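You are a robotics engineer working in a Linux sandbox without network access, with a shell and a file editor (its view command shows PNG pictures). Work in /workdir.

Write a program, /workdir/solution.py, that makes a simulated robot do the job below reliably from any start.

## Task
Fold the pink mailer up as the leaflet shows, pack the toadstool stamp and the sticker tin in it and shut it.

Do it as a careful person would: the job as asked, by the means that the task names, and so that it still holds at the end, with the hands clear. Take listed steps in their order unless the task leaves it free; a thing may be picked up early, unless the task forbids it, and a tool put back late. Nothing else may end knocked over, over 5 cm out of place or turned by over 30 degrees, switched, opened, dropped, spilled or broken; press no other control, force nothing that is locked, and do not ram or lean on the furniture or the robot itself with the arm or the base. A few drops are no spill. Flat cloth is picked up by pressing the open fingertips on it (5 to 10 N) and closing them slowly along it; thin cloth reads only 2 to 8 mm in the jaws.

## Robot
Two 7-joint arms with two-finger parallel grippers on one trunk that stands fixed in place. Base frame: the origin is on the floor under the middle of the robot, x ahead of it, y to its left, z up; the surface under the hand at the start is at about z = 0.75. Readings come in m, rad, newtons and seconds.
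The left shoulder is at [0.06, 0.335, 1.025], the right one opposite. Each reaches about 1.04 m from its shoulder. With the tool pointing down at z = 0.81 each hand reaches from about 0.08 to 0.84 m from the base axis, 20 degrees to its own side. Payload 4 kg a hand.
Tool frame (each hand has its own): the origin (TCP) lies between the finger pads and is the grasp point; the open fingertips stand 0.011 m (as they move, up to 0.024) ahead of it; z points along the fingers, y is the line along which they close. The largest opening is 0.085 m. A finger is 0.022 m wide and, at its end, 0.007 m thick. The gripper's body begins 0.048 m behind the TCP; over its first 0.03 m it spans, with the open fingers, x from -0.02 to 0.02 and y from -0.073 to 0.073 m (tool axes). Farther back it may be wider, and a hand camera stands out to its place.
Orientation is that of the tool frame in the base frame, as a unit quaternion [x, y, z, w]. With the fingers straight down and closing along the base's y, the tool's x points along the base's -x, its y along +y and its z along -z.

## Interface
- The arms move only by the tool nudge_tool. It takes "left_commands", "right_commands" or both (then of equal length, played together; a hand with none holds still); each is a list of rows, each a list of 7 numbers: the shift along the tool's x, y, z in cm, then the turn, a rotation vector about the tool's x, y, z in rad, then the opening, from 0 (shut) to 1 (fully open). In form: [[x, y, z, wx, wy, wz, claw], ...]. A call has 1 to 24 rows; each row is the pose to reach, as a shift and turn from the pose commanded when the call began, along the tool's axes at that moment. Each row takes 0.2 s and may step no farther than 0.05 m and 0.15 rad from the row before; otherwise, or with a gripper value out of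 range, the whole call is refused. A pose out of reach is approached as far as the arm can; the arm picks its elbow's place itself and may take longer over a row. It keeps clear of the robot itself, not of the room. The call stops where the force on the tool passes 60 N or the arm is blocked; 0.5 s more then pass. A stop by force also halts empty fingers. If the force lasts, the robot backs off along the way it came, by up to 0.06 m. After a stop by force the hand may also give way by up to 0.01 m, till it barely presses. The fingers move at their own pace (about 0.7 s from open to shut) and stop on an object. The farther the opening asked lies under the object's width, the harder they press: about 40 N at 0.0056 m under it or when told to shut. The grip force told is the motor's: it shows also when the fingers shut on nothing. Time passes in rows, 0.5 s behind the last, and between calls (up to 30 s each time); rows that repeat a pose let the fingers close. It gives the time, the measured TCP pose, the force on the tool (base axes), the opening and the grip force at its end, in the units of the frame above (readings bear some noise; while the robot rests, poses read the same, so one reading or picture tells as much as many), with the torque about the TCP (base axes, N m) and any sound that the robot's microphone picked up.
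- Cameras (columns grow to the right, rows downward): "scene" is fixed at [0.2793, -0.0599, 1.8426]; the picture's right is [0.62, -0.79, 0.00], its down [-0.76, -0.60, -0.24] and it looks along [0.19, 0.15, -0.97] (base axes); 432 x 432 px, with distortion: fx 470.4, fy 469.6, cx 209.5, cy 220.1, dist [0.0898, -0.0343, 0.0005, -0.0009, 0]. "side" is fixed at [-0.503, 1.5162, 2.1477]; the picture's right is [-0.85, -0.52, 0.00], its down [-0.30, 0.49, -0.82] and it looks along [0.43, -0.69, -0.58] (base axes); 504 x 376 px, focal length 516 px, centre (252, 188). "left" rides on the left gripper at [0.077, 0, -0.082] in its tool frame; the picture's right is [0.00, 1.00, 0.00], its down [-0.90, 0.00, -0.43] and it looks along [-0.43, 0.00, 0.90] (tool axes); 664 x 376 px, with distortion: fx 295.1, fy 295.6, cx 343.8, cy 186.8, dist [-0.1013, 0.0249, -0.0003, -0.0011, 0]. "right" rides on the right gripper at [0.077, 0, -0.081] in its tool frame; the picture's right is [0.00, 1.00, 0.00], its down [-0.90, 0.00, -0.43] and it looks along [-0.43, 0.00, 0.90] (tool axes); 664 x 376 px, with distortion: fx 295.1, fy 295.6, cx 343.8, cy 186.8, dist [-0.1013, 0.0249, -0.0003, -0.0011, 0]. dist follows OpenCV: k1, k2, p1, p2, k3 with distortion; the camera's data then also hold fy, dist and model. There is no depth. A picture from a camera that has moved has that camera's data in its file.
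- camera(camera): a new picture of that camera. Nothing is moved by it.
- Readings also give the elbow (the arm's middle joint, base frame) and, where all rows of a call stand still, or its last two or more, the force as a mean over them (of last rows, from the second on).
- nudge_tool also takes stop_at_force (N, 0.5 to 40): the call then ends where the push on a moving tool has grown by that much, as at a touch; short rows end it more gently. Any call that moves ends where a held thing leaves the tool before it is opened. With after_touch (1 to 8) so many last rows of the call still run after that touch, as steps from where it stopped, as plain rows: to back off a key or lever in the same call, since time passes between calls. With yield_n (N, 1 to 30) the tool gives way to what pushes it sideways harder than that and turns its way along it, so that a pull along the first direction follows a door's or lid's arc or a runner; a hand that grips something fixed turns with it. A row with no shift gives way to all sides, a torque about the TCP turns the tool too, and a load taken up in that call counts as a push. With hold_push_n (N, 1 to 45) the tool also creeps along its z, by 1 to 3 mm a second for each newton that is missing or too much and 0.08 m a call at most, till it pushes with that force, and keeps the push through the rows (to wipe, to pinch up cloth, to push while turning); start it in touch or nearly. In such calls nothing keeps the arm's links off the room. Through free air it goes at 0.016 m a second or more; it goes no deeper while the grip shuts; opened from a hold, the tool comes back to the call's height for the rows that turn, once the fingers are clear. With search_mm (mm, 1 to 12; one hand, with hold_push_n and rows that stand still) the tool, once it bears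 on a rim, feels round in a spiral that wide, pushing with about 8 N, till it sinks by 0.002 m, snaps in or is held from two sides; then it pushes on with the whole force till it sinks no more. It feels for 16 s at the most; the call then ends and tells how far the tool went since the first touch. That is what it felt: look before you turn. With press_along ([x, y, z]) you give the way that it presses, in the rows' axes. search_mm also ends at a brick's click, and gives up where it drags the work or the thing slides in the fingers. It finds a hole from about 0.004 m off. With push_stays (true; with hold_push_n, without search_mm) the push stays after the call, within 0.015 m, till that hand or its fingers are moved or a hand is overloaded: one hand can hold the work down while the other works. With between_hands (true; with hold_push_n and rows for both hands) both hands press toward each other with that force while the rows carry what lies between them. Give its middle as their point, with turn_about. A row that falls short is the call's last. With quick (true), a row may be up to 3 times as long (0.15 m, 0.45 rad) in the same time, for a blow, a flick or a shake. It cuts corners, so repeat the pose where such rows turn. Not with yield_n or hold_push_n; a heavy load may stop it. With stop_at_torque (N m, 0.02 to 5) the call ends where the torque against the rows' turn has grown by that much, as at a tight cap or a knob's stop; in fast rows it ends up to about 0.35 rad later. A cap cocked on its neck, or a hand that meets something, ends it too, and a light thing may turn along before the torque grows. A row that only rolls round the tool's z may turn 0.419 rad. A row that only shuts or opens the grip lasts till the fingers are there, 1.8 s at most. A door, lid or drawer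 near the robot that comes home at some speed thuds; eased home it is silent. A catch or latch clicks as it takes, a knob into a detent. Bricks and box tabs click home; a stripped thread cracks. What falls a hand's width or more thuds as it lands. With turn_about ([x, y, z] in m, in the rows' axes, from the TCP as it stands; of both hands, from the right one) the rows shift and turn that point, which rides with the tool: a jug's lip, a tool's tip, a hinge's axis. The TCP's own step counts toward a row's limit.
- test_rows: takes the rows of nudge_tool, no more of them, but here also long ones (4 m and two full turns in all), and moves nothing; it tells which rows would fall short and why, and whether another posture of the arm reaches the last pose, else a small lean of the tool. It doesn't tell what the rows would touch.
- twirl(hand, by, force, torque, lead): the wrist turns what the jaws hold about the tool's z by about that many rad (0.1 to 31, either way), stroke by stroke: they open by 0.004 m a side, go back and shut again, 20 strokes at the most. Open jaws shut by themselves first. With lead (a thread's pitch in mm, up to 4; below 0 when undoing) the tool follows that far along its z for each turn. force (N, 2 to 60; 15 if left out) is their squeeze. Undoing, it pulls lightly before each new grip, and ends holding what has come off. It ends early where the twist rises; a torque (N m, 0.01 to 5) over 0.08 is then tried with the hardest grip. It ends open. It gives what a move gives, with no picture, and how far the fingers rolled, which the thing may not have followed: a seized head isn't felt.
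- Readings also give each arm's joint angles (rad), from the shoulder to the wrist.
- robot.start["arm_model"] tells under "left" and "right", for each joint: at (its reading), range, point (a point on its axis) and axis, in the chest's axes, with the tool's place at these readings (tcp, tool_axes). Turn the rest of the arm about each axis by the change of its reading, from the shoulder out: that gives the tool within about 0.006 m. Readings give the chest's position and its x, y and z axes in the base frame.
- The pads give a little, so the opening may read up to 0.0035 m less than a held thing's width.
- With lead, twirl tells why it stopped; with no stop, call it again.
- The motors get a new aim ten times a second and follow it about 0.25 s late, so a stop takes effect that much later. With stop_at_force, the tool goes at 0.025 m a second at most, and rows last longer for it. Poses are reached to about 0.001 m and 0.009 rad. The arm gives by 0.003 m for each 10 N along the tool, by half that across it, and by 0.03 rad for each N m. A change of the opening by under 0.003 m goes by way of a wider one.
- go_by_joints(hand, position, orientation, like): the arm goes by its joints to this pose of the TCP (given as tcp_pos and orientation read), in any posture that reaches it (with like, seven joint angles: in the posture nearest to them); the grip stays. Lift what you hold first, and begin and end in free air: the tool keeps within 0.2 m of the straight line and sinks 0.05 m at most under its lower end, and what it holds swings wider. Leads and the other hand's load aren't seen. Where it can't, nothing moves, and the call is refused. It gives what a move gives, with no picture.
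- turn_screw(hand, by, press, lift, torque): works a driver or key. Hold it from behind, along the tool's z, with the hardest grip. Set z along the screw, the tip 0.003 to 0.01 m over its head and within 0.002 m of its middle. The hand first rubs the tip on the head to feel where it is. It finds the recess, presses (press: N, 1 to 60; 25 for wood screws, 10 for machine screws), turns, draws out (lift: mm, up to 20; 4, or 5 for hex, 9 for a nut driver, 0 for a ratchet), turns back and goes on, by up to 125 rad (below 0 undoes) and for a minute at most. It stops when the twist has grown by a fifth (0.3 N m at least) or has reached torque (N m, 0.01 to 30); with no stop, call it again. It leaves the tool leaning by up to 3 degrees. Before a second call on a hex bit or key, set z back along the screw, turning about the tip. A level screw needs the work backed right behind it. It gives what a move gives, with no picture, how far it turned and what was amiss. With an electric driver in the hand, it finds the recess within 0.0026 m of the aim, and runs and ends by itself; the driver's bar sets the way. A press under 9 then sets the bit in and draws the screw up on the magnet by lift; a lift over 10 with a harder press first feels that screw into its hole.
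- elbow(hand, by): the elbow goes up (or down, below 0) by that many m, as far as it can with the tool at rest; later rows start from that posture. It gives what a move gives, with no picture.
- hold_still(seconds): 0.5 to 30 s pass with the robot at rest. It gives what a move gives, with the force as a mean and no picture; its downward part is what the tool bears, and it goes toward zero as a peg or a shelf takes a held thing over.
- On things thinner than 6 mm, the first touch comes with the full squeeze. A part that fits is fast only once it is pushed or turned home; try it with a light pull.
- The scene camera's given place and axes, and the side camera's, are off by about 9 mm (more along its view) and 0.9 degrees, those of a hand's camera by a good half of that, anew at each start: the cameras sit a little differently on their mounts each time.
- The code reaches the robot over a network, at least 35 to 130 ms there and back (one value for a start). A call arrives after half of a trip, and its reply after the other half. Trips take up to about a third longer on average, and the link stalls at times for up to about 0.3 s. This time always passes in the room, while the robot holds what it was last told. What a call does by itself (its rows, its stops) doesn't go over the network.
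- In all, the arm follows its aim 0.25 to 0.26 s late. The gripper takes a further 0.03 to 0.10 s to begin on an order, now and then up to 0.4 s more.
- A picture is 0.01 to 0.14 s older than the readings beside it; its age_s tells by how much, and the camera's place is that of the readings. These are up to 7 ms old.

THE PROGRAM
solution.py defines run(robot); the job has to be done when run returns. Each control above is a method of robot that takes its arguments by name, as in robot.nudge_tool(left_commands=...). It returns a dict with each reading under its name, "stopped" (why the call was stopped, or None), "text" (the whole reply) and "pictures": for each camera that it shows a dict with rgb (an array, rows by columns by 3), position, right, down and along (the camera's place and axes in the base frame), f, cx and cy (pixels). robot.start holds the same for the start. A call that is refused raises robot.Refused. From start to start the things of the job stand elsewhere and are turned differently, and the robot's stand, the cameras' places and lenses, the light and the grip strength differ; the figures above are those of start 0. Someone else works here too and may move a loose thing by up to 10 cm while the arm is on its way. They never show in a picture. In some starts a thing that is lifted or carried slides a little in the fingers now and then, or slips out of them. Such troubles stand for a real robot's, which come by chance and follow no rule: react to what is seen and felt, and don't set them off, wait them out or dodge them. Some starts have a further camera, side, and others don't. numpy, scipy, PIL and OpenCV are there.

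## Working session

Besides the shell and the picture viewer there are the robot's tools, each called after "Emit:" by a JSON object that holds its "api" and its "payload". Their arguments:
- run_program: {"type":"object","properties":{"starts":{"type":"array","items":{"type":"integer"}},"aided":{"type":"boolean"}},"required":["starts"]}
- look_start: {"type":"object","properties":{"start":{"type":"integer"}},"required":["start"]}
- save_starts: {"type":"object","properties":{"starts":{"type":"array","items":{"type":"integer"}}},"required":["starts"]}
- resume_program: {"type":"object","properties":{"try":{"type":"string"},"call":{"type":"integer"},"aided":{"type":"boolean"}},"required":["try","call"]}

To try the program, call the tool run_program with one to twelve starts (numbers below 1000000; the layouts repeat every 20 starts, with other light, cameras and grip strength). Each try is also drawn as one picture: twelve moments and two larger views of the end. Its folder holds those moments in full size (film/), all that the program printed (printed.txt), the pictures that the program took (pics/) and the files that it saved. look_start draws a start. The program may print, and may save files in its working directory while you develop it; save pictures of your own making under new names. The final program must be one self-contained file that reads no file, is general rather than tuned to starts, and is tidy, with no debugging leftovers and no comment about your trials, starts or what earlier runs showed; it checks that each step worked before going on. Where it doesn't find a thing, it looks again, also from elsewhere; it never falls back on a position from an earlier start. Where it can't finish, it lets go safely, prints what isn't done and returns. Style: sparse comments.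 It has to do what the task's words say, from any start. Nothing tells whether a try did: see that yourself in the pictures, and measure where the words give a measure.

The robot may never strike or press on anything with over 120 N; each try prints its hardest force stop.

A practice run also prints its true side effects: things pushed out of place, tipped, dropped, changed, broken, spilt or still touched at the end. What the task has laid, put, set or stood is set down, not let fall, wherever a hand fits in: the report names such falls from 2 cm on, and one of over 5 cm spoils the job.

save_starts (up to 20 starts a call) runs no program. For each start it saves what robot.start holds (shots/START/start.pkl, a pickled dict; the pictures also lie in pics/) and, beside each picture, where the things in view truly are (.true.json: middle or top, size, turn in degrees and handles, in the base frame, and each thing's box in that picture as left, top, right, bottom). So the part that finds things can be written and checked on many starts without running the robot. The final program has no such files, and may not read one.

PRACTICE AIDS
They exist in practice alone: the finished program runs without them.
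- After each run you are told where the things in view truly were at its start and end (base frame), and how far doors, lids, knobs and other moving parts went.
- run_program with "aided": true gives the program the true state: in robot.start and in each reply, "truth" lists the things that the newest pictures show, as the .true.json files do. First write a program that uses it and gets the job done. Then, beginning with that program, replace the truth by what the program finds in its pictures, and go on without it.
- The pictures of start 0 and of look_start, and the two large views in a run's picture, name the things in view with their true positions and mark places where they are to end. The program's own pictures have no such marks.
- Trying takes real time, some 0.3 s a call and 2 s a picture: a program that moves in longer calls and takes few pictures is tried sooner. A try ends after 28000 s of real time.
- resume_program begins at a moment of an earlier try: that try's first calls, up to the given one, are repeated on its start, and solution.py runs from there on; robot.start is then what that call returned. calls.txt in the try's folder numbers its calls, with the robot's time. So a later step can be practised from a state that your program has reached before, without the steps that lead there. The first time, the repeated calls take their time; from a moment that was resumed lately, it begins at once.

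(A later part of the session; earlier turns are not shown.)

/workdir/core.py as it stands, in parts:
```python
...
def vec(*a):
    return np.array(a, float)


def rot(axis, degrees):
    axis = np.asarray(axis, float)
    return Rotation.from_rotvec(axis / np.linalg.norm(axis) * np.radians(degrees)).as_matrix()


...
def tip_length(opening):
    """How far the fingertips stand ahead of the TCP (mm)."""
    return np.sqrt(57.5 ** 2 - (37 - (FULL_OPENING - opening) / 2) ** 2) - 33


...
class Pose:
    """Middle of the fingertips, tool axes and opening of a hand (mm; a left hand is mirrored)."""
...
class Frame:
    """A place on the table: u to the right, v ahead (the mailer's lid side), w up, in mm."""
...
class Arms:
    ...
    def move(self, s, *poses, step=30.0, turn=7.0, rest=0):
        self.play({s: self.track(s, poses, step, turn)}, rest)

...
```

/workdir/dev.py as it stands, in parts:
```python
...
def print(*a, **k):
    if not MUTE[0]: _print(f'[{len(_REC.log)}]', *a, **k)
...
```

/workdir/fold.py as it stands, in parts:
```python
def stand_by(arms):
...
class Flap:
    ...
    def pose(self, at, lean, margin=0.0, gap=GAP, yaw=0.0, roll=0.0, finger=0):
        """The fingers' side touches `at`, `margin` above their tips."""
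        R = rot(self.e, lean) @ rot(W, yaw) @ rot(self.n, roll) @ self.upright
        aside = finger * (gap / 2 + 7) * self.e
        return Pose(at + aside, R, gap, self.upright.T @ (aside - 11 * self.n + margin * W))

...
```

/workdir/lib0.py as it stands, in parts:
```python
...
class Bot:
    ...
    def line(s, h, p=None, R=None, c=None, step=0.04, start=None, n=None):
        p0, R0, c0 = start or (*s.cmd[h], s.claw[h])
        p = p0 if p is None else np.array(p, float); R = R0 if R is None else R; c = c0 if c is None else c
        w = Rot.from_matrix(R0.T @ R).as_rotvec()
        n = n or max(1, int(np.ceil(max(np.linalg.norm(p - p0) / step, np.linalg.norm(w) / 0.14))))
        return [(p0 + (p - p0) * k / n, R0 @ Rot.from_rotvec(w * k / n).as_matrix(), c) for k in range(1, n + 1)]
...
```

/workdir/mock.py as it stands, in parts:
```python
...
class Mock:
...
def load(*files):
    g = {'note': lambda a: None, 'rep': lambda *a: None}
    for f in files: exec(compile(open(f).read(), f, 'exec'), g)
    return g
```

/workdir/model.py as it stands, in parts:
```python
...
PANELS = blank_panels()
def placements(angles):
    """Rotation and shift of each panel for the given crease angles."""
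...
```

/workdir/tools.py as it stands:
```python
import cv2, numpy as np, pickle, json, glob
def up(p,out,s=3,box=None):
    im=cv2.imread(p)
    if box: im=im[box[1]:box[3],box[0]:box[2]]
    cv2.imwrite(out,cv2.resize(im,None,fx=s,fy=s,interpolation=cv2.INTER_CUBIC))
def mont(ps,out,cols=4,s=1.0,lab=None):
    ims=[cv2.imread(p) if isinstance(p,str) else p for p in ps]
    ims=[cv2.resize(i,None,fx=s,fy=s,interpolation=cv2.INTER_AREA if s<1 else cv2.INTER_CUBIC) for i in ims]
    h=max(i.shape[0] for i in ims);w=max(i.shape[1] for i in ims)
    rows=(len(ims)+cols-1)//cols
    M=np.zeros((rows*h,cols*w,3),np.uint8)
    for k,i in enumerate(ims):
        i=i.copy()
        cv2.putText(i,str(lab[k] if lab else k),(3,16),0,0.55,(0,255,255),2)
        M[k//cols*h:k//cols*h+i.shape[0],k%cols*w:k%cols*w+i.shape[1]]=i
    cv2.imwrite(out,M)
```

Emit:
{"api": "resume_program", "payload": {"try": "025_start5", "call": 191, "aided": true}}

```text
start 5: the program ran to its end; ended at 669 s after 130 calls; force stops 0; side effects: none; picture: runs/026_start5/film.png
truly, at the start (base frame, m): pink mailer middle [0.426, -0.031, 0.751], turned -92.0 degrees; toadstool stamp middle [0.508, 0.376, 0.759], turned -102.0 degrees; pink mailer inside top [0.43, -0.031, 0.753], turned -92.0 degrees; sticker tin middle [0.428, -0.413, 0.758], turned -43.0 degrees; pink mailer right inner wall middle [0.419, -0.214, 0.751], turned to 0.0 degrees (shut 90.0, open 0.0); pink mailer left inner wall middle [0.433, 0.152, 0.751], turned to 0.0 degrees (shut 90.0, open 0.0); pink mailer left back ear middle [0.512, 0.074, 0.751], turned to 0.0 degrees (shut 90.0, open 0.0); pink mailer left wall top middle [0.432, 0.12, 0.751], turned to 0.0 degrees (shut 90.0, open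 0.0); pink mailer right wall top middle [0.42, -0.182, 0.751], turned to 0.0 degrees (shut 90.0, open 0.0); pink mailer left outer wall middle [0.431, 0.087, 0.751], turned to -0.0 degrees (shut 90.0, open 0.0); pink mailer right back ear middle [0.503, -0.142, 0.751], turned to 0.0 degrees (shut 90.0, open 0.0); pink mailer left lid wing middle [0.595, 0.061, 0.751], turned to 0.0 degrees (shut 90.0, open 0.0); pink mailer right outer wall middle [0.421, -0.149, 0.751], turned to -0.0 degrees (shut 90.0, open 0.0); pink mailer right lid wing middle [0.587, -0.136, 0.751], turned to 0.0 degrees (shut 90.0, open 0.0); pink mailer right front ear middle [0.34, -0.136, 0.751], turned to -0.0 degrees (shut 90.0, open 0.0); pink mailer left front ear middle [0.349, 0.081, 0.751], turned to -0.0 degrees (shut 90.0, open 0.0)
truly, at the end (base frame, m): pink mailer middle [0.527, -0.002, 0.751], turned -87.0 degrees; toadstool stamp middle [0.523, 0.048, 0.762], turned -176.0 degrees; pink mailer inside top [0.531, -0.002, 0.753], turned -87.0 degrees; sticker tin middle [0.525, -0.016, 0.761], turned 16.0 degrees; pink mailer right wall top middle [0.532, -0.087, 0.811], turned to 81.6 degrees (shut 90.0, open 0.0); pink mailer left wall top middle [0.523, 0.083, 0.811], turned to 82.9 degrees (shut 90.0, open 0.0); pink mailer right front ear middle [0.499, -0.089, 0.781], turned to 89.4 degrees (shut 90.0, open 0.0); pink mailer left front ear middle [0.49, 0.081, 0.781], turned to 89.4 degrees (shut 90.0, open 0.0); pink mailer right outer wall middle [0.532, -0.09, 0.781], turned to 89.6 degrees (shut 90.0, open 0.0); pink mailer left outer wall middle [0.523, 0.086, 0.781], turned to 89.6 degrees (shut 90.0, open 0.0); pink mailer right lid wing middle [0.532, -0.079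, 0.787], turned to 90.7 degrees (shut 90.0, open 0.0); pink mailer right inner wall middle [0.532, -0.083, 0.783], turned to 97.6 degrees (shut 90.0, open 0.0); pink mailer left lid wing middle [0.524, 0.075, 0.787], turned to 90.7 degrees (shut 90.0, open 0.0); pink mailer left inner wall middle [0.523, 0.079, 0.782], turned to 96.3 degrees (shut 90.0, open 0.0); pink mailer left back ear middle [0.552, 0.085, 0.779], turned to 89.5 degrees (shut 90.0, open 0.0); pink mailer right back ear middle [0.561, -0.085, 0.779], turned to 89.5 degrees (shut 90.0, open 0.0)
truly, parts that move: pink mailer right inner wall turns from 90 (shut) to 0 (open) degrees: 0 at the start, 0 to 101.8 on the way, 97.6 at the end; pink mailer left inner wall turns from 90 (shut) to 0 (open) degrees: 0 at the start, 0 to 99.1 on the way, 96.3 at the end; pink mailer left back ear turns from 90 (shut) to 0 (open) degrees: 0 at the start, -14.2 to 165.1 on the way, 89.5 at the end; pink mailer left wall top turns from 90 (shut) to 0 (open) degrees: 0 at the start, -0.9 to 98.5 on the way, 82.9 at the end; pink mailer right wall top turns from 90 (shut) to 0 (open) degrees: 0 at the start, -0.9 to 98.6 on the way, 81.6 at the end; pink mailer left outer wall turns from 90 (shut) to 0 (open) degrees: -0 at the start, -0 to 90.4 on the way, 89.6 at the end; pink mailer right back ear turns from 90 (shut) to 0 (open) degrees: 0 at the start, -14.2 to 166.4 on the way, 89.5 at the end; pink mailer left lid wing turns from 90 (shut) to 0 (open) degrees: 0 at the start, 0 to 172 on the way, 90.7 at the end
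w=88 fw=86 lbe=90 lfe=90 liw=98 llw=91 low=90 lwt=83 l=-1 riw=98 rlw=91 tf=44
[296] where [0.527, -0.002] 3.1 527,-2 3 t0 lbe=90 lfe=89 liw=96 llw=91 low=90 lwt=83 rfe=89 riw=98 rlw=91 row=90 rwt=81 tf=44
[299] press l [ 93.7 -15.4  59.7] F [ 1.9 -2.6  9.1] 527,-2 3 t0 bw=88 fw=86 lbe=90 lfe=90 liw=96 llw=91 low=90 lwt=83 rlw=91 rwt=81 tf=44
[300] press l [ 93.7 -15.4  59.6] F [ 1.9 -3.7 15.8] 527,-2 3 t0 bw=88 fw=86 lbe=90 lfe=90 liw=96 llw=91 low=90 lwt=83 rlw=91 rwt=81 tf=44
[301] start r [  5.3  57.6 206.9] F [ 0.6  0.3 -0.7] 527,-2 3 t0 bw=88 fw=86 lbe=90 lfe=90 liw=96 llw=91 low=90 lwt=83 rlw=91 rwt=81 tf=44
[302] (0, 75) g46 r [  5.6  34.  177.5] F [-0.  -0.6  1.9] 527,-2 3 t0 bw=88 fw=86 lbe=90 lfe=90 liw=96 llw=91 low=90 lwt=83 l=6 rlw=91 rwt=81 tf=68
[303] (2, 106) g44 r [  6.3  32.  154.4] F [ 0.4 -0.4  3.2] 527,-2 3 t0 bw=88 fw=86 lbe=90 lfe=90 liw=96 llw=91 low=90 lwt=83 l=6 rlw=91 rwt=81 tf=101
[304] (25, 108) g41 r [  5.2   1.8 137.2] F [-1.4  0.2  3.7] 527,-2 3 t0 bw=91 fw=86 lbe=90 lfe=90 liw=96 llw=91 low=90 lwt=83 l=22 rlw=91 rwt=82 tf=108
[305] (48, 110) g40 r [  6.  -21.4 111. ] F [-0.5 -1.6  3.9] 527,-2 3 t0 fw=86 lbe=90 lfe=90 liw=96 llw=91 low=90 lwt=83 l=46 riw=98 rlw=91 rwt=82 tf=108
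[306] (60, 110) g40 r [  6.7 -29.8  94.5] F [-0.7 -0.6  2. ] 527,-2 3 t0 fw=86 lbe=90 lfe=90 liw=96 llw=91 low=90 lwt=83 l=58 rfe=89 rlw=91 rwt=82 tf=107
[307] (72, 108) g36 r [  6.6 -32.4  80.9] F [0.6 0.9 2.3] 527,-2 3 t0 fw=86 lbe=90 lfe=90 liw=96 llw=91 low=90 lwt=83 l=69 rfe=89 rlw=91 rwt=82 tf=111
[308] let r [  5.6 -51.7  70.1] F [1.1 1.4 2.2] 527,-2 3 t0 fw=85 lbe=90 lfe=90 liw=96 llw=91 low=90 lwt=83 l=70 rfe=89 rlw=91 rwt=82 tf=100
[309] 88 r [  6.  -58.4  62.4] F [-0.1  0.1  0.3] 527,-2 3 t0 fw=85 lbe=90 lfe=90 liw=96 llw=91 low=90 lwt=83 l=86 rfe=89 rlw=91 rwt=82 tf=93
[310] up r [  6.5 -58.2 112.5] F [-0.4  0.  -0.6] 527,-2 3 t0 fw=85 lbe=90 lfe=90 liw=96 llw=91 low=90 lwt=83 l=86 rfe=89 rlw=91 rwt=82 tf=93
[312] home r [ -0.2 -35.6  61.8] F [-0.1  0.5  1.2] 527,-2 3 t0 fw=85 lbe=90 lfe=90 liw=96 llw=91 low=90 lwt=83 l=91 rfe=89 rlw=91 rwt=82 tf=88
[313] up r [ -0.3 -36.6 145.6] F [ 0.4 -0.6 -0.3] 527,-2 3 t0 bw=91 fw=85 lbe=90 lfe=90 liw=96 llw=91 low=90 lwt=83 l=91 rlw=91 rwt=82 tf=88
[319] where [0.527, -0.002] 3.0 527,-2 3 t0 lbe=90 lfe=89 liw=96 llw=91 low=90 lwt=83 rbe=90 rfe=89 riw=98 rlw=91 row=90 rwt=82
[321] where [0.527, -0.002] 3.0 527,-2 3 t0 lbe=90 lfe=89 liw=96 llw=91 low=90 lwt=83 rbe=90 rfe=89 riw=98 rlw=91 row=90 rwt=82
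```

```bash
cd /workdir && cp fold.py v/fold_026.py && cp shut.py v/shut_026.py && cp exp.py v/exp_026.py && cp core.py v/core_026.py && head -75 runs/026_start5/printed.txt | sed -E 's/ (lbe|lfe|rbe|rfe)=(8[89]|90)//g' | cut -c1-170
```

```text
[191] up r [ 77.7  -3.8 122.4] F [0.7 0.7 0.7] 524,-5 3 t0 bw=89 fw=86 liw=1 low=41 lwt=1 rwt=81
[196] where [0.522, -0.002] 3.4 522,-2 3 t0 lbe=86 liw=1 low=31 lwt=1 riw=99 row=90 rwt=80
[199] wall 9.5 r [84.1  0.4 31.9] F [0.6 0.  3. ] 523,-1 3 t0 bw=90 fw=86 lbe=86 riw=100 row=90 rwt=80
[201] 92 l [126.5  -4.2 104.1] F [-0.1 -0.   0.1] 522,-1 3 t0 fw=86 liw=4 low=89 lwt=5 riw=100 row=90 rwt=80
[202] 48 g66 l [91.1 -3.4 89.3] F [ 1.2 -0.7  0.9] 523,-2 3 t0 liw=14 low=90 lwt=32 riw=100 row=90 rwt=80
[203] 72 g66 l [79.7 -3.8 72.4] F [1.  0.3 1.2] 522,-2 3 t0 liw=13 low=90 lwt=58 riw=100 row=90 rwt=80
[204] 96 g66 l [71.1 -3.7 53.1] F [0.5 0.3 0.7] 522,-2 3 t0 liw=11 low=90 lwt=84 riw=100 row=90 rwt=80
[205] 120 g66 l [74.5 -3.9 34.7] F [-0.8  0.5  1.6] 522,-1 3 t0 liw=17 low=90 lwt=98 riw=100 row=90 rwt=80
[206] 144 g66 l [87.3 -3.8 19.8] F [-2.2  0.2  0.7] 522,0 3 t0 liw=42 low=90 lwt=98 riw=100 row=90 rwt=80
[207] shut 34.3 l [79.7 -2.8 21.8] F [-1.6 -0.4  0.9] 523,0 3 t0 liw=54 low=90 lwt=98 riw=100 row=90 rwt=80
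[208] shut 22.9 l [81.6 -3.4 22.3] F [-3.1 -0.  -0.5] 522,1 3 t0 liw=63 low=89 lwt=97 riw=100 row=90 rwt=80
[209] shut 18.9 l [83.3 -3.  23. ] F [-1.8 -0.6  2.3] 523,1 3 t0 liw=80 low=89 lwt=86 riw=100 row=90 rwt=80
[210]   !! heard click, click
[210]   STOP stopped in row 4 (left hand): the held thing left the tool; the commanded pose is now the measured one
[211] shut 9.5 l [86.1 -3.1 22.5] F [ 0.9  0.4 -1. ] 523,-1 3 t1 liw=99 low=90 lwt=81 riw=100 row=90 rwt=81
[212] shut 9.5 l [85.6 -2.6 22.5] F [ 1.8  0.2 -0.3] 523,-1 3 t1 liw=99 low=90 lwt=81 riw=100 row=90 rwt=81
[213] down 9.1 l [85.5 -2.8 20.9] F [ 3.  -1.9  9.1] 523,-2 3 t0 liw=99 low=90 lwt=81 riw=100 row=90 rwt=81
[214] open l [78.5 -3.4 22.1] F [ 0.1  0.  -0.2] 524,-2 3 t0 liw=98 low=90 lwt=82 riw=100 row=90 rwt=81
[215] up l [ 78.8  -3.  120.9] F [ 0.  -0.1 -1.7] 524,-2 3 t0 bw=90 fw=86 lwt=82 riw=100 row=90 rwt=81
[221] where [0.524, -0.002] 3.4 524,-2 3 t0 liw=98 low=90 lwt=82 riw=98 row=90 rwt=81
[222] {'name': 'toadstool stamp', 'centre': [0.508, 0.376, 0.759], 'size': [0.052, 0.04, 0.018], 'yaw': -102.0, 'tilt': 0, 'foot_top_z': [0.75, 0.768]}
[225] picked 39.9 l [378.2   5.6   5.8] F [-0.1  0.3  0.2] 524,-2 3 t0 liw=98 low=90 lwt=82 riw=98 row=90 rwt=81
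[228] set l [14.6 -1.4  8.9] F [ 0.2 -0.3  1. ] 524,-2 3 t0 bw=90 fw=86 liw=98 low=90 lwt=82 riw=98 row=90 rwt=81
[229] open l [14.3 -1.9  7.5] F [ 0.3 -0.1 -0.4] 524,-2 3 t0 bw=90 fw=86 liw=98 low=90 lwt=82 riw=98 row=90 rwt=81
[232] pushed l [18.6 -2.   7.6] F [-0.   0.5  0.6] 524,-1 3 t0 bw=90 fw=86 liw=98 low=90 lwt=82 riw=98 row=90 rwt=81
[237] where [0.524, -0.001] 3.3 524,-1 3 t0 liw=98 low=90 lwt=82 riw=98 row=90 rwt=81
[238] {'name': 'sticker tin', 'centre': [0.428, -0.413, 0.758], 'size': [0.052, 0.052, 0.017], 'yaw': -43.0, 'tilt': 0, 'foot_top_z': [0.75, 0.767]}
[241] picked 51.2 r [ 406.1 -119.     5.6] F [-0.1 -0.1  0.1] 524,-1 3 t0 liw=98 low=90 lwt=82 riw=98 row=90 rwt=81
[244] set r [13.4 -2.9  8.1] F [-0.1 -0.  -0. ] 524,-1 3 t0 bw=90 fw=86 liw=98 low=90 lwt=82 riw=98 row=90 rwt=81
[245] open r [12.4 -3.4  8.5] F [-0.   0.2 -0.1] 524,-1 3 t0 bw=90 fw=86 liw=98 low=90 lwt=82 riw=98 row=90 rwt=81
[251] [array([-50.2 ,  -2.15,  12.  ]), array([13.86, -2.79, 11.  ])]
[252] where [0.524, -0.001] 3.3 524,-1 3 t0 liw=98 low=90 lwt=82 riw=98 row=90 rwt=81
[255] wall 9.9 l [ 84.8 -19.7  31.8] F [ 1.1 -0.6  5. ] 524,-2 3 t0 bw=90 fw=86 liw=99 low=90 lwt=82 riw=98 rwt=81
[256] start r [114.8  94.2 103. ] F [-0.6 -0.2  0. ] 524,-2 3 t0 bw=90 fw=86 liw=99 low=90 lwt=82 rwt=81
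[257] 30 r [116.5  50.6 103.3] F [ 0.6  1.8 -0.2] 523,-3 2 t0 fw=86 liw=99 low=90 lwt=82 riw=98 rlw=11 row=90 rwt=81
[258] 100 r [ 79.6  19.8 100. ] F [2.3 0.7 0.3] 523,-2 3 t1 fw=86 liw=99 low=90 lwt=82 riw=98 rlw=102 row=90 rwt=81
[259] 180 r [ 39.8  43.9 100.6] F [ 0.8 -1.2 -0.2] 526,-1 4 t0 fw=86 liw=99 low=90 lwt=82 l=-6 riw=98 rlw=172 rwt=81
[260] off r [145.4  18.5 169.7] F [ 0.8  0.6 -0.8] 524,-2 3 t0 bw=89 fw=86 liw=99 low=90 lwt=82 l=-2 rlw=91 rwt=81
[266] where [0.524, -0.002] 3.0 524,-2 3 t0 liw=97 low=90 lwt=82 riw=98 rlw=91 row=90 rwt=81
[269] wall 9.6 r [ 84.4 -19.7  32.4] F [ 0.9 -1.4  5.4] 525,-1 3 t0 bw=89 fw=86 liw=97 lwt=82 l=-2 riw=99 rlw=91 row=90 rwt=81
[270] start l [117.   94.1 102.9] F [ 0.   1.3 -0.2] 525,-1 3 t0 bw=89 fw=86 lwt=82 l=-2 riw=99 rlw=91 row=90 rwt=81
[271] 30 l [117.9  51.4 103.4] F [ 1.2  1.9 -0.2] 523,0 4 t0 fw=86 liw=97 llw=14 low=90 lwt=82 riw=99 rlw=91 row=90 rwt=81
[272] 100 l [81.  18.8 99.5] F [1.8 0.7 0.2] 524,-1 4 t0 fw=86 liw=97 llw=100 low=90 lwt=82 riw=99 rlw=91 row=90 rwt=81
[273] 180 l [ 38.6  44.6 100.4] F [ 0.4 -1.6 -0.6] 527,-2 2 t0 fw=86 llw=172 lwt=82 l=-5 riw=99 rlw=91 row=90 rwt=81
[274] off l [146.4  19.9 170.2] F [ 0.1 -0.1  0.2] 526,-1 3 t0 bw=89 fw=86 llw=91 lwt=82 l=-2 riw=99 rlw=91 row=90 rwt=81
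[280] where [0.525, -0.001] 3.0 525,-1 3 t0 liw=97 llw=91 low=90 lwt=82 riw=98 rlw=91 row=90 rwt=81
[283] wall 9.3 l [ 84.7 -20.3  31.3] F [ 0.3 -1.   3.6] 527,-1 3 t0 bw=89 fw=86 liw=98 llw=91 low=90 lwt=83 l=-1 riw=98 rwt=81
[285] tuck 2.8 r [ 11.   61.  184.2] F [0.4 0.1 0.3] 527,-2 3 t0 bw=89 fw=86 liw=98 llw=91 low=90 lwt=83 l=-1 rlw=91 rwt=81
[286] 30 r [ 11.2  51.8 182.1] F [-1.3 -2.   0.3] 528,-2 3 t0 bw=89 fw=86 liw=98 llw=91 low=90 lwt=83 rlw=91 rwt=81 tf=29
[287] 60 r [ 12.2  48.3 175.2] F [-0.5 -2.5  0.6] 528,-3 3 t0 bw=89 fw=86 liw=98 llw=91 low=90 lwt=83 l=-4 rlw=91 rwt=81 tf=62
[288] 84 r [ 11.5  49.  166.3] F [-0.8 -1.9  2.3] 528,-2 3 t0 bw=88 fw=86 liw=98 llw=91 low=90 lwt=83 l=-5 rlw=91 rwt=81 tf=88
[290] off r [ 57.8   8.4 229.4] F [ 1.  -0.2 -0.4] 526,-2 3 t0 bw=88 fw=86 liw=98 llw=91 low=90 lwt=83 l=-1 riw=98 rlw=91 tf=44
[296] where [0.527, -0.002] 3.1 527,-2 3 t0 liw=96 llw=91 low=90 lwt=83 riw=98 rlw=91 row=90 rwt=81 tf=44
[299] press l [ 93.7 -15.4  59.7] F [ 1.9 -2.6  9.1] 527,-2 3 t0 bw=88 fw=86 liw=96 llw=91 low=90 lwt=83 rlw=91 rwt=81 tf=44
[300] press l [ 93.7 -15.4  59.6] F [ 1.9 -3.7 15.8] 527,-2 3 t0 bw=88 fw=86 liw=96 llw=91 low=90 lwt=83 rlw=91 rwt=81 tf=44
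[301] start r [  5.3  57.6 206.9] F [ 0.6  0.3 -0.7] 527,-2 3 t0 bw=88 fw=86 liw=96 llw=91 low=90 lwt=83 rlw=91 rwt=81 tf=44
[302] (0, 75) g46 r [  5.6  34.  177.5] F [-0.  -0.6  1.9] 527,-2 3 t0 bw=88 fw=86 liw=96 llw=91 low=90 lwt=83 l=6 rlw=91 rwt=81 tf=68
[303] (2, 106) g44 r [  6.3  32.  154.4] F [ 0.4 -0.4  3.2] 527,-2 3 t0 bw=88 fw=86 liw=96 llw=91 low=90 lwt=83 l=6 rlw=91 rwt=81 tf=101
[304] (25, 108) g41 r [  5.2   1.8 137.2] F [-1.4  0.2  3.7] 527,-2 3 t0 bw=91 fw=86 liw=96 llw=91 low=90 lwt=83 l=22 rlw=91 rwt=82 tf=108
[305] (48, 110) g40 r [  6.  -21.4 111. ] F [-0.5 -1.6  3.9] 527,-2 3 t0 fw=86 liw=96 llw=91 low=90 lwt=83 l=46 riw=98 rlw=91 rwt=82 tf=108
[306] (60, 110) g40 r [  6.7 -29.8  94.5] F [-0.7 -0.6  2. ] 527,-2 3 t0 fw=86 liw=96 llw=91 low=90 lwt=83 l=58 rlw=91 rwt=82 tf=107
[307] (72, 108) g36 r [  6.6 -32.4  80.9] F [0.6 0.9 2.3] 527,-2 3 t0 fw=86 liw=96 llw=91 low=90 lwt=83 l=69 rlw=91 rwt=82 tf=111
[308] let r [  5.6 -51.7  70.1] F [1.1 1.4 2.2] 527,-2 3 t0 fw=85 liw=96 llw=91 low=90 lwt=83 l=70 rlw=91 rwt=82 tf=100
[309] 88 r [  6.  -58.4  62.4] F [-0.1  0.1  0.3] 527,-2 3 t0 fw=85 liw=96 llw=91 low=90 lwt=83 l=86 rlw=91 rwt=82 tf=93
[310] up r [  6.5 -58.2 112.5] F [-0.4  0.  -0.6] 527,-2 3 t0 fw=85 liw=96 llw=91 low=90 lwt=83 l=86 rlw=91 rwt=82 tf=93
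[312] home r [ -0.2 -35.6  61.8] F [-0.1  0.5  1.2] 527,-2 3 t0 fw=85 liw=96 llw=91 low=90 lwt=83 l=91 rlw=91 rwt=82 tf=88
[313] up r [ -0.3 -36.6 145.6] F [ 0.4 -0.6 -0.3] 527,-2 3 t0 bw=91 fw=85 liw=96 llw=91 low=90 lwt=83 l=91 rlw=91 rwt=82 tf=88
[319] where [0.527, -0.002] 3.0 527,-2 3 t0 liw=96 llw=91 low=90 lwt=83 riw=98 rlw=91 row=90 rwt=82
[321] where [0.527, -0.002] 3.0 527,-2 3 t0 liw=96 llw=91 low=90 lwt=83 riw=98 rlw=91 row=90 rwt=82
```

View /workdir/runs/026_start5/film.png

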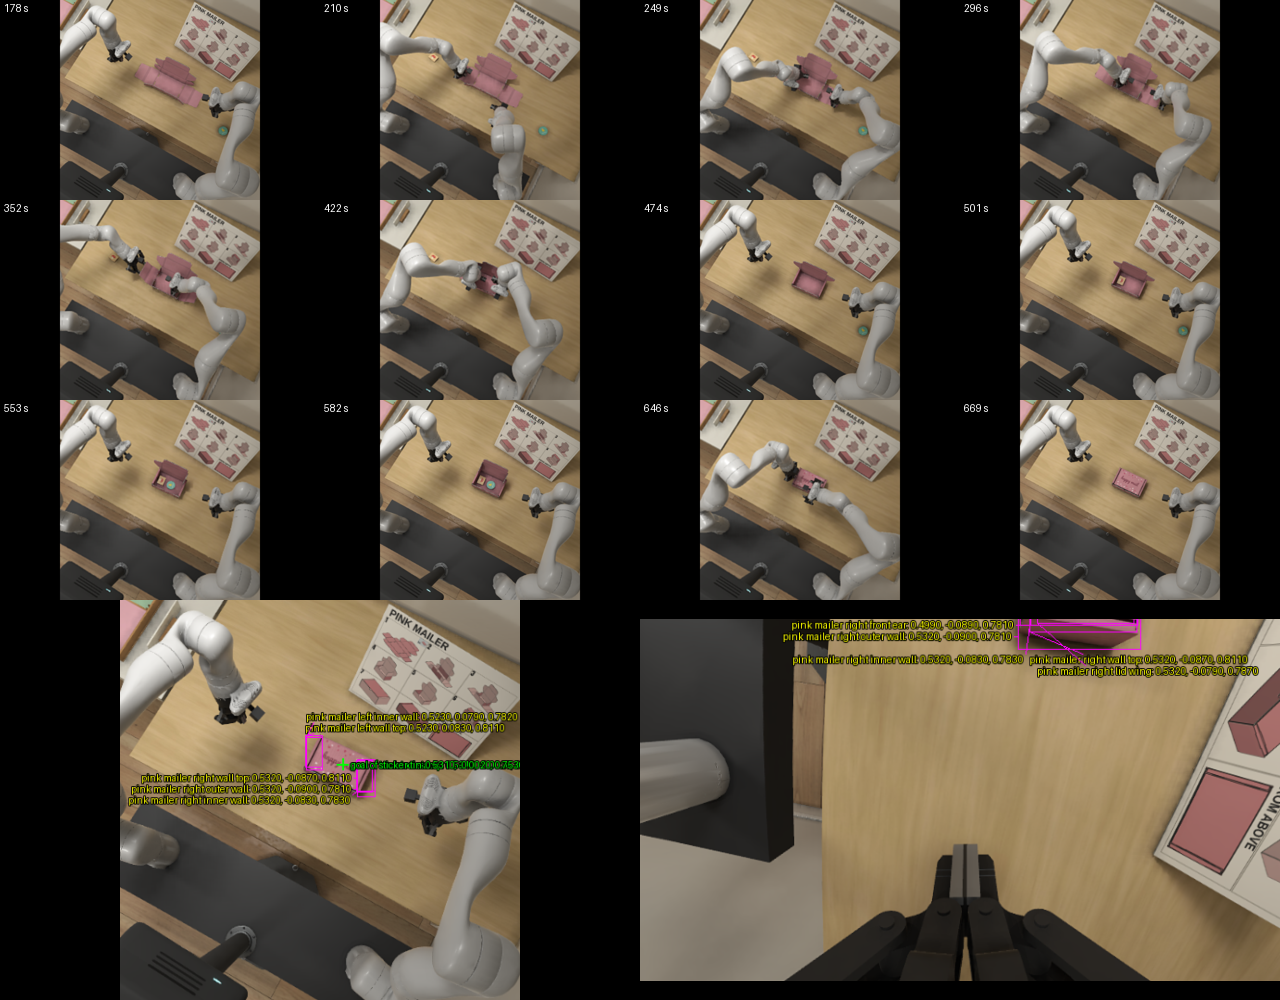

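```bash
cd /workdir && python3 -c "
from tools import *
mont([f'shots/{i}/pics/000_scene.png' for i in range(20)],'v/a.png',5,0.8)
"; ls shots/0/pics; cat geo.py; cat shots/3/pics/000_left.json; python3 - <<'EOF'
import pickle,json,numpy as np
for i in range(20):
    s=pickle.load(open(f'/workdir/shots/{i}/start.pkl','rb'))
    T={}
    import glob
    for f in glob.glob(f'/workdir/shots/{i}/pics/*.true.json'):
        d=json.load(open(f))
        for t in (d if isinstance(d,list) else d.get('things',[])): T[t['name']]=t
    g=lambda n:(T[n]['centre'][:2],T[n]['yaw']) if n in T else None
    print(i,list(s['pictures']),g('pink mailer'),g('toadstool stamp'),g('sticker tin'),np.round(s['pictures']['scene']['position'],2),s['pictures']['scene']['rgb'].shape[:2],s['pictures']['left']['rgb'].shape[:2],round(s['pictures']['left']['f']))
EOF
```

```text
000_left.json
000_left.png
000_left.true.json
000_right.json
000_right.png
000_right.true.json
000_scene.json
000_scene.png
000_scene.true.json
000_side.json
000_side.png
000_side.true.json
import pickle, numpy as np, cv2
from scipy.spatial.transform import Rotation as Rot
from scipy.optimize import least_squares
from scipy.ndimage import map_coordinates
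from lib0 import *
d=pickle.load(open('runs/015_start5/log.pkl','rb'))
P=[r['pictures']['left'] for n,k,r in d['log'] if n=='camera' and k['camera']=='left']
def proj(p,X,m):
    R=np.array([p['right'],p['down'],p['along']])
    c=(X-p['position'])@R.T
    c=Rot.from_rotvec(m[3:]).apply(c)+m[:3]
    x=c[:,0]/c[:,2];y=c[:,1]/c[:,2];r=x*x+y*y;k1,k2,p1,p2,k3=p['dist']
    s=1+k1*r+k2*r*r
    return np.stack([p['f']*(x*s+2*p1*x*y+p2*(r+2*x*x))+p['cx'],p['fy']*(y*s+p1*(r+2*y*y)+2*p2*x*y)+p['cy']],1)
F=Frame([0.426,-0.031],-92.2)
def pink(im):
    f=im.astype(np.float32)+1
    return (f[...,2]-f[...,1])/f.sum(2)
def grid(res):
    u=np.arange(-230,230,res);v=np.arange(285,-130,-res);U,V=np.meshgrid(u,v)
    return U.shape,F.o+np.stack([U.ravel(),V.ravel(),np.full(U.size,3.)],1)/1000@F.R.T
def valid(q): return (q[:,0]>3)&(q[:,0]<660)&(q[:,1]>3)&(q[:,1]<232)
m=np.zeros(6)
for sg,res in ((5,4),(2,3),(1,2)):
    sh,X=grid(res)
    I=[cv2.GaussianBlur(np.clip(pink(p['rgb']),-0.07,0.0),(0,0),sg) for p in P]
    W=np.array([valid(proj(p,X,m)) for p in P]).astype(float)
    def f(m):
        A=np.array([map_coordinates(i,proj(p,X,m).T[::-1],order=1) for i,p in zip(I,P)])
        mu=(A*W).sum(0)/np.maximum(W.sum(0),1)
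        return ((A-mu)*W).ravel()
    r=least_squares(f,m,diff_step=None,x_scale=[.001]*3+[.004]*3,max_nfev=12,loss='soft_l1',f_scale=0.01);m=r.x;print(m,r.cost)
sh,X=grid(0.25)
acc=np.zeros((*sh,3));ws=np.zeros(sh)
for p in P:
    q=proj(p,X,m);w=valid(q)/np.linalg.norm(X-p['position'],axis=1)**6
    im=cv2.remap(p['rgb'],q[:,0].reshape(sh).astype('f4'),q[:,1].reshape(sh).astype('f4'),cv2.INTER_CUBIC)
    w=w.reshape(sh);acc+=im*w[...,None];ws+=w
M=(acc/np.maximum(ws,1e-9)[...,None]).astype(np.uint8)[...,::-1].copy()
cv2.imwrite('v/mosaic.png',M)
for x in range(-220,221,20):
    cv2.line(M,((x+230)*4,0),((x+230)*4,14),(255,255,255),1);cv2.putText(M,str(x),((x+230)*4-14,28),0,0.45,(0,0,0),1)
for y in range(-120,281,20):
    cv2.line(M,(0,(285-y)*4),(14,(285-y)*4),(255,255,255),1);cv2.putText(M,str(y),(16,(285-y)*4+4),0,0.45,(0,0,0),1)
cv2.imwrite('v/a.png',M)
{"position": [0.3734, 0.0915, 1.173], "right": [0.0001, 1.0, -0.0007], "down": [0.9028, 0.0003, 0.4301], "along": [0.4301, -0.0007, -0.9028], "f": 295.1, "cx": 343.8, "cy": 186.8, "fy": 295.6, "dist": [-0.1013, 0.0249, -0.0003, -0.0011, 0], "model": "radial", "age_s": 0.054}0 ['scene', 'right', 'left', 'side'] ([0.506, -0.005], -128.0) ([0.492, 0.349], -169.0) ([0.42, -0.338], -7.0) [ 0.28 -0.06  1.84] (432, 432) (376, 664) 295
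1 ['scene', 'right', 'left', 'side'] ([0.538, 0.055], 163.0) ([0.472, 0.282], 106.0) ([0.496, -0.25], 150.0) [0.24 0.21 1.69] (432, 432) (376, 664) 295
2 ['scene', 'right', 'left', 'side'] ([0.409, 0.038], -93.0) ([0.341, 0.288], -164.0) ([0.55, -0.229], -116.0) [0.19 0.19 1.77] (432, 432) (376, 664) 295
3 ['scene', 'right', 'left', 'side'] ([0.386, -0.08], -66.0) ([0.431, 0.216], 71.0) ([0.538, -0.335], -167.0) [ 0.09 -0.22  2.06] (432, 432) (376, 664) 295
4 ['scene', 'right', 'left', 'side'] ([0.438, 0.109], -86.0) ([0.602, 0.379], 171.0) ([0.493, -0.228], 48.0) [0.35 0.04 1.73] (432, 432) (376, 664) 295
5 ['scene', 'right', 'left', 'side'] ([0.426, -0.031], -92.0) ([0.508, 0.376], -102.0) ([0.428, -0.413], -43.0) [ 0.16 -0.1   2.15] (432, 432) (376, 664) 295
6 ['scene', 'right', 'left', 'side'] ([0.306, 0.036], -76.0) ([0.496, 0.328], 29.0) ([0.362, -0.452], 68.0) [ 0.18 -0.09  1.81] (432, 432) (376, 664) 295
7 ['scene', 'right', 'left', 'side'] ([0.475, -0.044], -135.0) ([0.542, 0.329], -115.0) ([0.445, -0.306], 140.0) [ 0.36 -0.01  1.78] (432, 432) (376, 664) 295
8 ['scene', 'right', 'left', 'side'] ([0.47, 0.014], -59.0) ([0.463, 0.25], -178.0) ([0.489, -0.268], -115.0) [0.35 0.   1.75] (432, 432) (376, 664) 295
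9 ['scene', 'right', 'left', 'side'] ([0.449, 0.018], 3.0) ([0.37, 0.422], 1.0) ([0.473, -0.186], 130.0) [0.12 0.16 1.78] (432, 432) (376, 664) 295
10 ['scene', 'right', 'left', 'side'] ([0.426, -0.073], -62.0) ([0.423, 0.341], -160.0) ([0.355, -0.299], -161.0) [0.28 0.02 1.83] (432, 432) (376, 664) 295
11 ['scene', 'right', 'left', 'side'] ([0.523, 0.014], -147.0) ([0.507, 0.394], 102.0) ([0.335, -0.261], -64.0) [0.23 0.18 1.83] (432, 432) (376, 664) 295
12 ['scene', 'right', 'left', 'side'] ([0.412, -0.001], -147.0) ([0.385, 0.283], -92.0) ([0.51, -0.404], 15.0) [0.08 0.07 2.13] (432, 432) (376, 664) 295
13 ['scene', 'right', 'left', 'side'] ([0.421, 0.04], -171.0) ([0.314, 0.22], -3.0) ([0.387, -0.306], 98.0) [0.1  0.12 1.72] (432, 432) (376, 664) 295
14 ['scene', 'right', 'left', 'side'] ([0.482, 0.082], -119.0) ([0.417, 0.354], -80.0) ([0.607, -0.24], 166.0) [0.31 0.09 1.77] (432, 432) (376, 664) 295
15 ['scene', 'right', 'left', 'side'] ([0.447, 0.014], -44.0) ([0.471, 0.405], -132.0) ([0.444, -0.412], -4.0) [ 0.26 -0.24  1.82] (432, 432) (376, 664) 295
16 ['scene', 'right', 'left', 'side'] ([0.397, -0.089], -88.0) ([0.614, 0.308], 92.0) ([0.503, -0.273], -180.0) [0.2  0.26 2.04] (432, 432) (376, 664) 295
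17 ['scene', 'right', 'left', 'side'] ([0.422, -0.05], -135.0) ([0.368, 0.321], -26.0) ([0.44, -0.304], 128.0) [0.19 0.04 1.78] (432, 432) (376, 664) 295
18 ['scene', 'right', 'left', 'side'] ([0.458, 0.128], 169.0) ([0.435, 0.307], -118.0) ([0.384, -0.284], 40.0) [ 0.26 -0.07  1.75] (432, 432) (376, 664) 295
19 ['scene', 'right', 'left', 'side'] ([0.315, 0.134], -79.0) ([0.36, 0.48], -134.0) ([0.484, -0.085], 95.0) [0.02 0.07 2.11] (432, 432) (376, 664) 295
```

View /workdir/v/a.png

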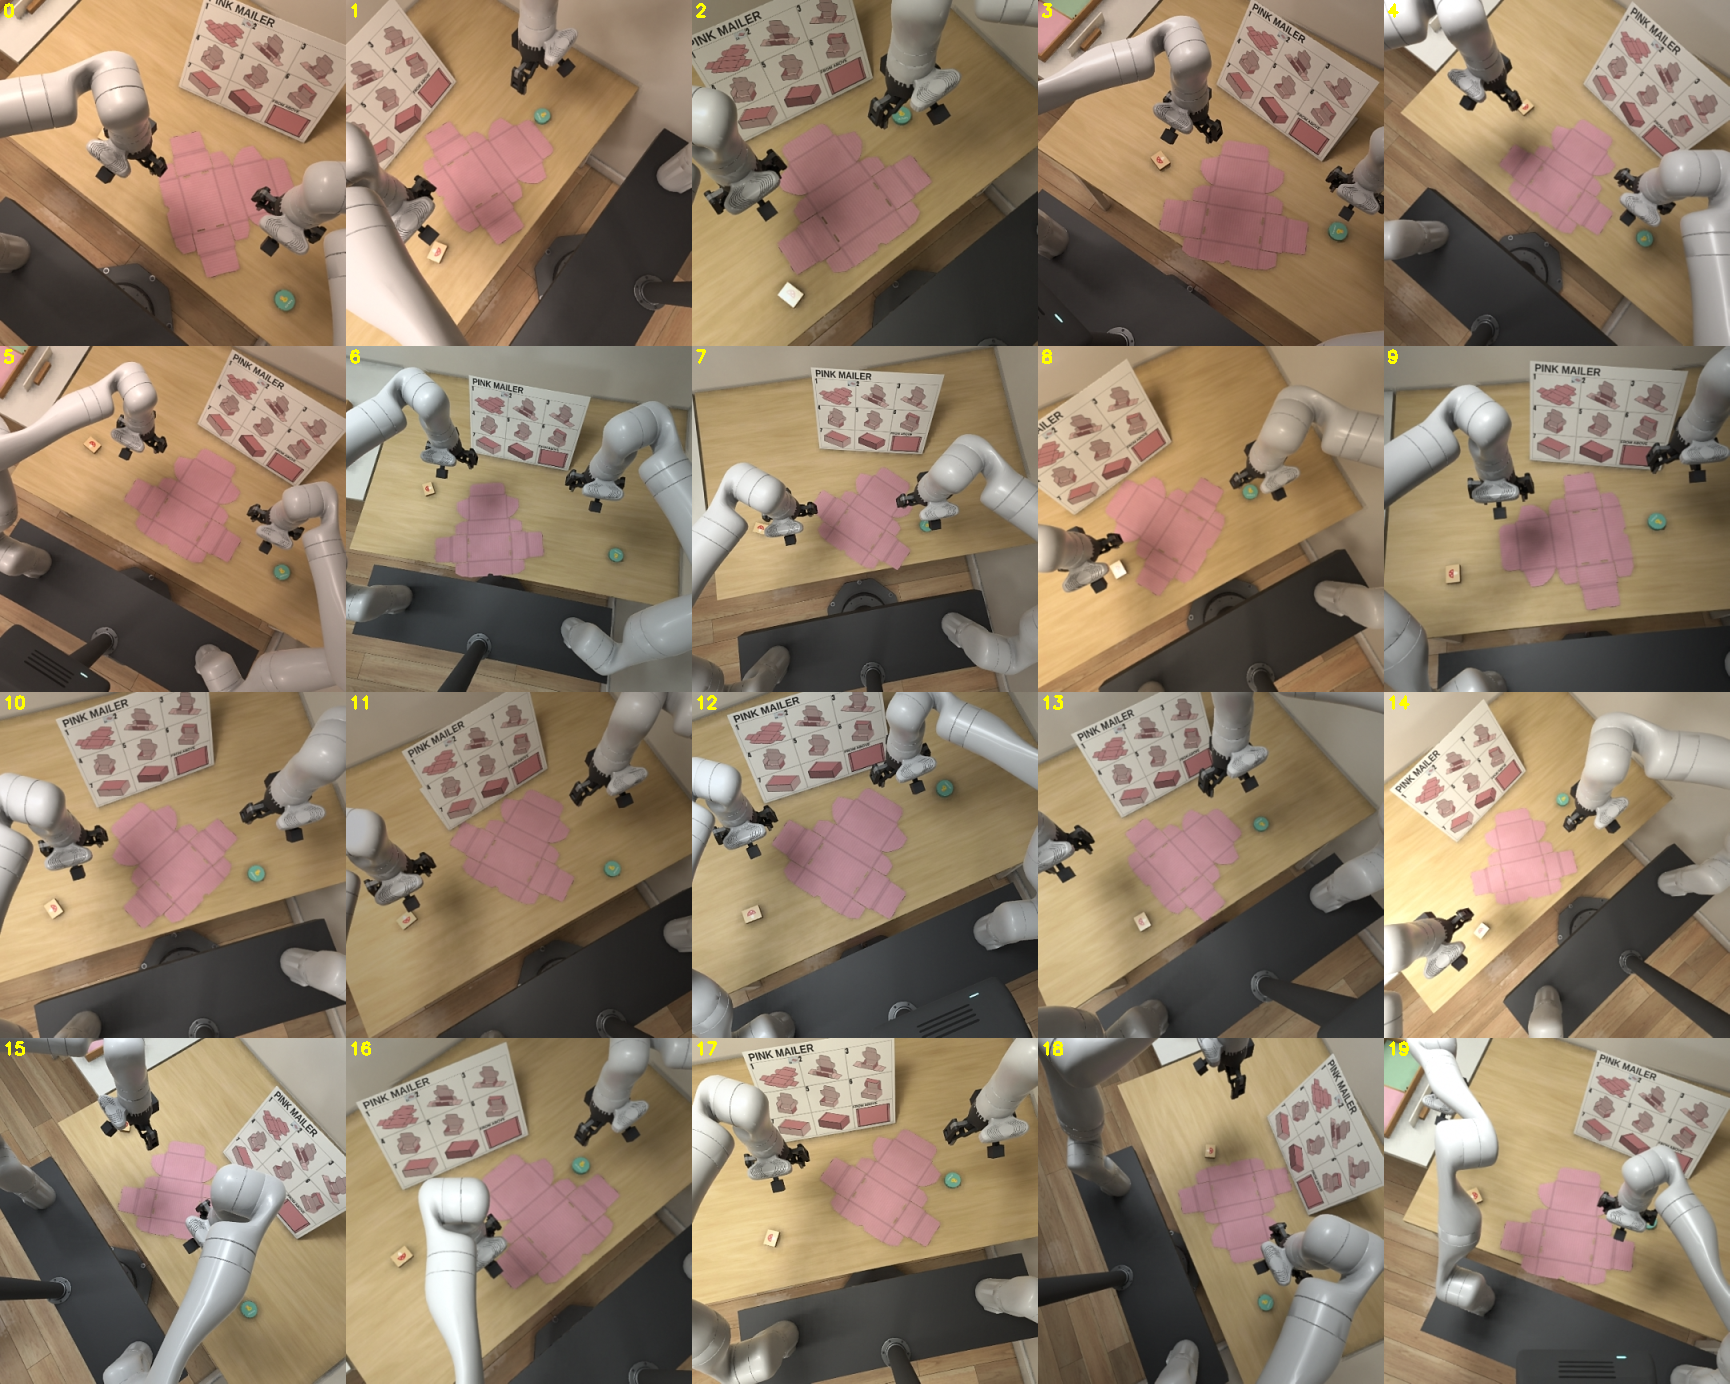

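```bash
cd /workdir
cat > t4.py <<'EOF'
from mock import *
import cv2
g=load('core.py','model.py','fold.py','shut.py'); globals().update(g)
d=pickle.load(open('runs/026_start5/log.pkl','rb'))
E=[(i+1,n,r['right_elbow'][1],r['left_elbow'][1]) for i,(n,k,r) in enumerate(d['log']) if not isinstance(r,str) and 'right_elbow' in r]
print([(i,round(a,2)) for i,n,a,b in E if a<-0.49]); print([(i,round(b,2)) for i,n,a,b in E if b>0.49])
print([(i,n) for i,n,a,b in E if n in('elbow','go_by_joints')])
pic=d['start']['pictures']['right']
def view(pose,angles,turn=0):
    C=pose.tip+pose.R@vec(77,0,-82-tip_length(0)); A=np.array([[0,1,0],[-.903,0,-.43],[-.43,0,.903]])@pose.R.T
    im=np.full((376,664,3),200,np.uint8)
    cv2.fillPoly(im,[np.int32([[320,235],[370,235],[385,300],[520,376],[170,376],[305,300]])],(0,0,0))
    for n,(R,t) in placements(angles).items():
        P=(PANELS[n][3]@R.T+t)@rot(W,turn).T
        q=cv2.projectPoints((P-C)@A.T,np.zeros(3),np.zeros(3),np.array([[295,0,344],[0,295,187],[0,0,1.]]),np.array(pic['dist']))[0]
        cv2.polylines(im,[np.int32(q)],True,(160,60,200),1)
    return im,C
A1={('wall',1):80,('wall',-1):45}
A2={('wall',1):88,('wall',-1):88}
for s in (1,-1): A2.update({('outer',s):90,('top',s):81,('inner',s):99,('ear',s,1):90,('ear',s,-1):90,('wing',s):0})
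ims=[]
for P in (Pose((225,20,240),(18,10,165)),Pose((240,20,230),(15,8,160)),Pose((240,10,250),(16,12,170))):
    for A in ({},A1,A2):
        im,C=view(P,A); ims.append(im)
    m=Mock(); arms=Arms(m,Frame(0.52,0,0.75,0)); stand_by(arms); print(arms.reading['right_joint angles'].round(2),arms.reading['right_elbow'].round(2))
    for x in (0.52,0.44):
        arms.frame=Frame(x,0,.75); arms.move(1,P); print(' ',C.round(),arms.reading['right_joint angles'].round(2),arms.reading['right_elbow'].round(2))
from tools import mont
mont(ims,'v/a.png',3,0.6)
EOF
python3 t4.py
```

```text
[(86, -0.51), (89, -0.52), (90, -0.55), (96, -0.49), (97, -0.49), (135, -0.51), (137, -0.5), (140, -0.5), (141, -0.5)]
[(108, 0.51), (111, 0.51), (112, 0.54), (157, 0.51), (159, 0.51), (162, 0.51), (163, 0.51)]
[(2, 'go_by_joints'), (3, 'go_by_joints'), (9, 'go_by_joints'), (10, 'go_by_joints'), (38, 'go_by_joints'), (39, 'go_by_joints'), (48, 'go_by_joints'), (49, 'go_by_joints'), (77, 'go_by_joints'), (78, 'go_by_joints'), (99, 'go_by_joints'), (100, 'go_by_joints'), (121, 'go_by_joints'), (122, 'go_by_joints'), (136, 'elbow'), (143, 'go_by_joints'), (144, 'go_by_joints'), (158, 'elbow'), (165, 'go_by_joints'), (166, 'go_by_joints'), (195, 'go_by_joints'), (219, 'go_by_joints'), (220, 'go_by_joints'), (235, 'go_by_joints'), (236, 'go_by_joints'), (249, 'go_by_joints'), (250, 'go_by_joints'), (264, 'go_by_joints'), (265, 'go_by_joints'), (278, 'go_by_joints'), (279, 'go_by_joints'), (294, 'go_by_joints'), (295, 'go_by_joints'), (317, 'go_by_joints'), (318, 'go_by_joints')]
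[-0.28  0.37 -0.47  1.6   0.01  1.27  1.58] [ 0.2  -0.38  1.42]
  [241. -35. 358.] [-0.37  0.69 -0.75  1.21  0.1   1.48  2.6 ] [ 0.3  -0.43  1.35]
  [241. -35. 358.] [-0.51  0.52 -0.81  1.51  0.02  1.35  2.63] [ 0.24 -0.44  1.39]
[-0.28  0.37 -0.47  1.6   0.01  1.27  1.58] [ 0.2  -0.38  1.42]
  [243. -37. 348.] [-0.37  0.66 -0.71  1.26  0.13  1.43  2.53] [ 0.29 -0.43  1.36]
  [243. -37. 348.] [-0.5   0.49 -0.77  1.56  0.05  1.3   2.55] [ 0.23 -0.43  1.4 ]
[-0.28  0.37 -0.47  1.6   0.01  1.27  1.58] [ 0.2  -0.38  1.42]
  [258. -42. 369.] [-0.38  0.69 -0.76  1.17  0.13  1.56  2.68] [ 0.3  -0.43  1.35]
  [258. -42. 369.] [-0.52  0.52 -0.82  1.48  0.05  1.43  2.7 ] [ 0.23 -0.44  1.39]
```

View /workdir/v/a.png

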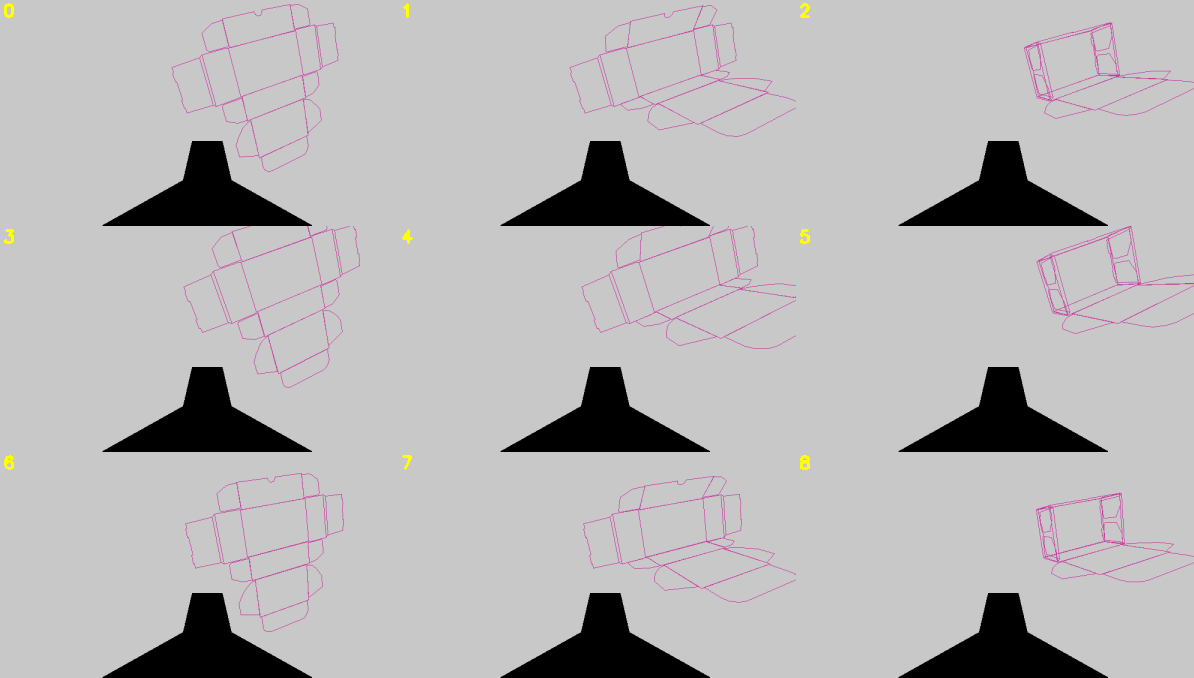

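```bash
cd /workdir && cat > t5.py <<'EOF'
import pickle,cv2,numpy as np
from tools import mont
ims=[]
for i in range(20):
    s=pickle.load(open(f'shots/{i}/start.pkl','rb')); row=[]
    for cam in ('scene','side'):
        p=s['pictures'][cam]
        x,y=np.meshgrid(np.arange(1.0,0.15,-0.005),np.arange(-0.3,-0.9,-0.004),indexing='ij')
        X=np.stack([x,y,0*x+.75],-1).reshape(-1,3); A=np.array([p['right'],p['down'],p['along']])
        q=cv2.projectPoints((X-p['position'])@A.T,np.zeros(3),np.zeros(3),np.array([[p['f'],0,p['cx']],[0,p.get('fy',p['f']),p['cy']],[0,0,1.]]),np.array(p.get('dist',[0.]*5)))[0].reshape(*x.shape,2).astype('f4')
        im=cv2.remap(p['rgb'][...,::-1].copy(),q,None,cv2.INTER_LINEAR)
        for yy in (-.5,-.6,-.7,-.8): cv2.line(im,(int((-.3-yy)/.004),0),(int((-.3-yy)/.004),170),(0,0,255) if yy==-.6 else (255,255,0),1)
        row.append(im)
    ims.append(np.hstack(row))
mont(ims,'v/a.png',5,1.0)
EOF
python3 t5.py
```

```text
(no output)
```

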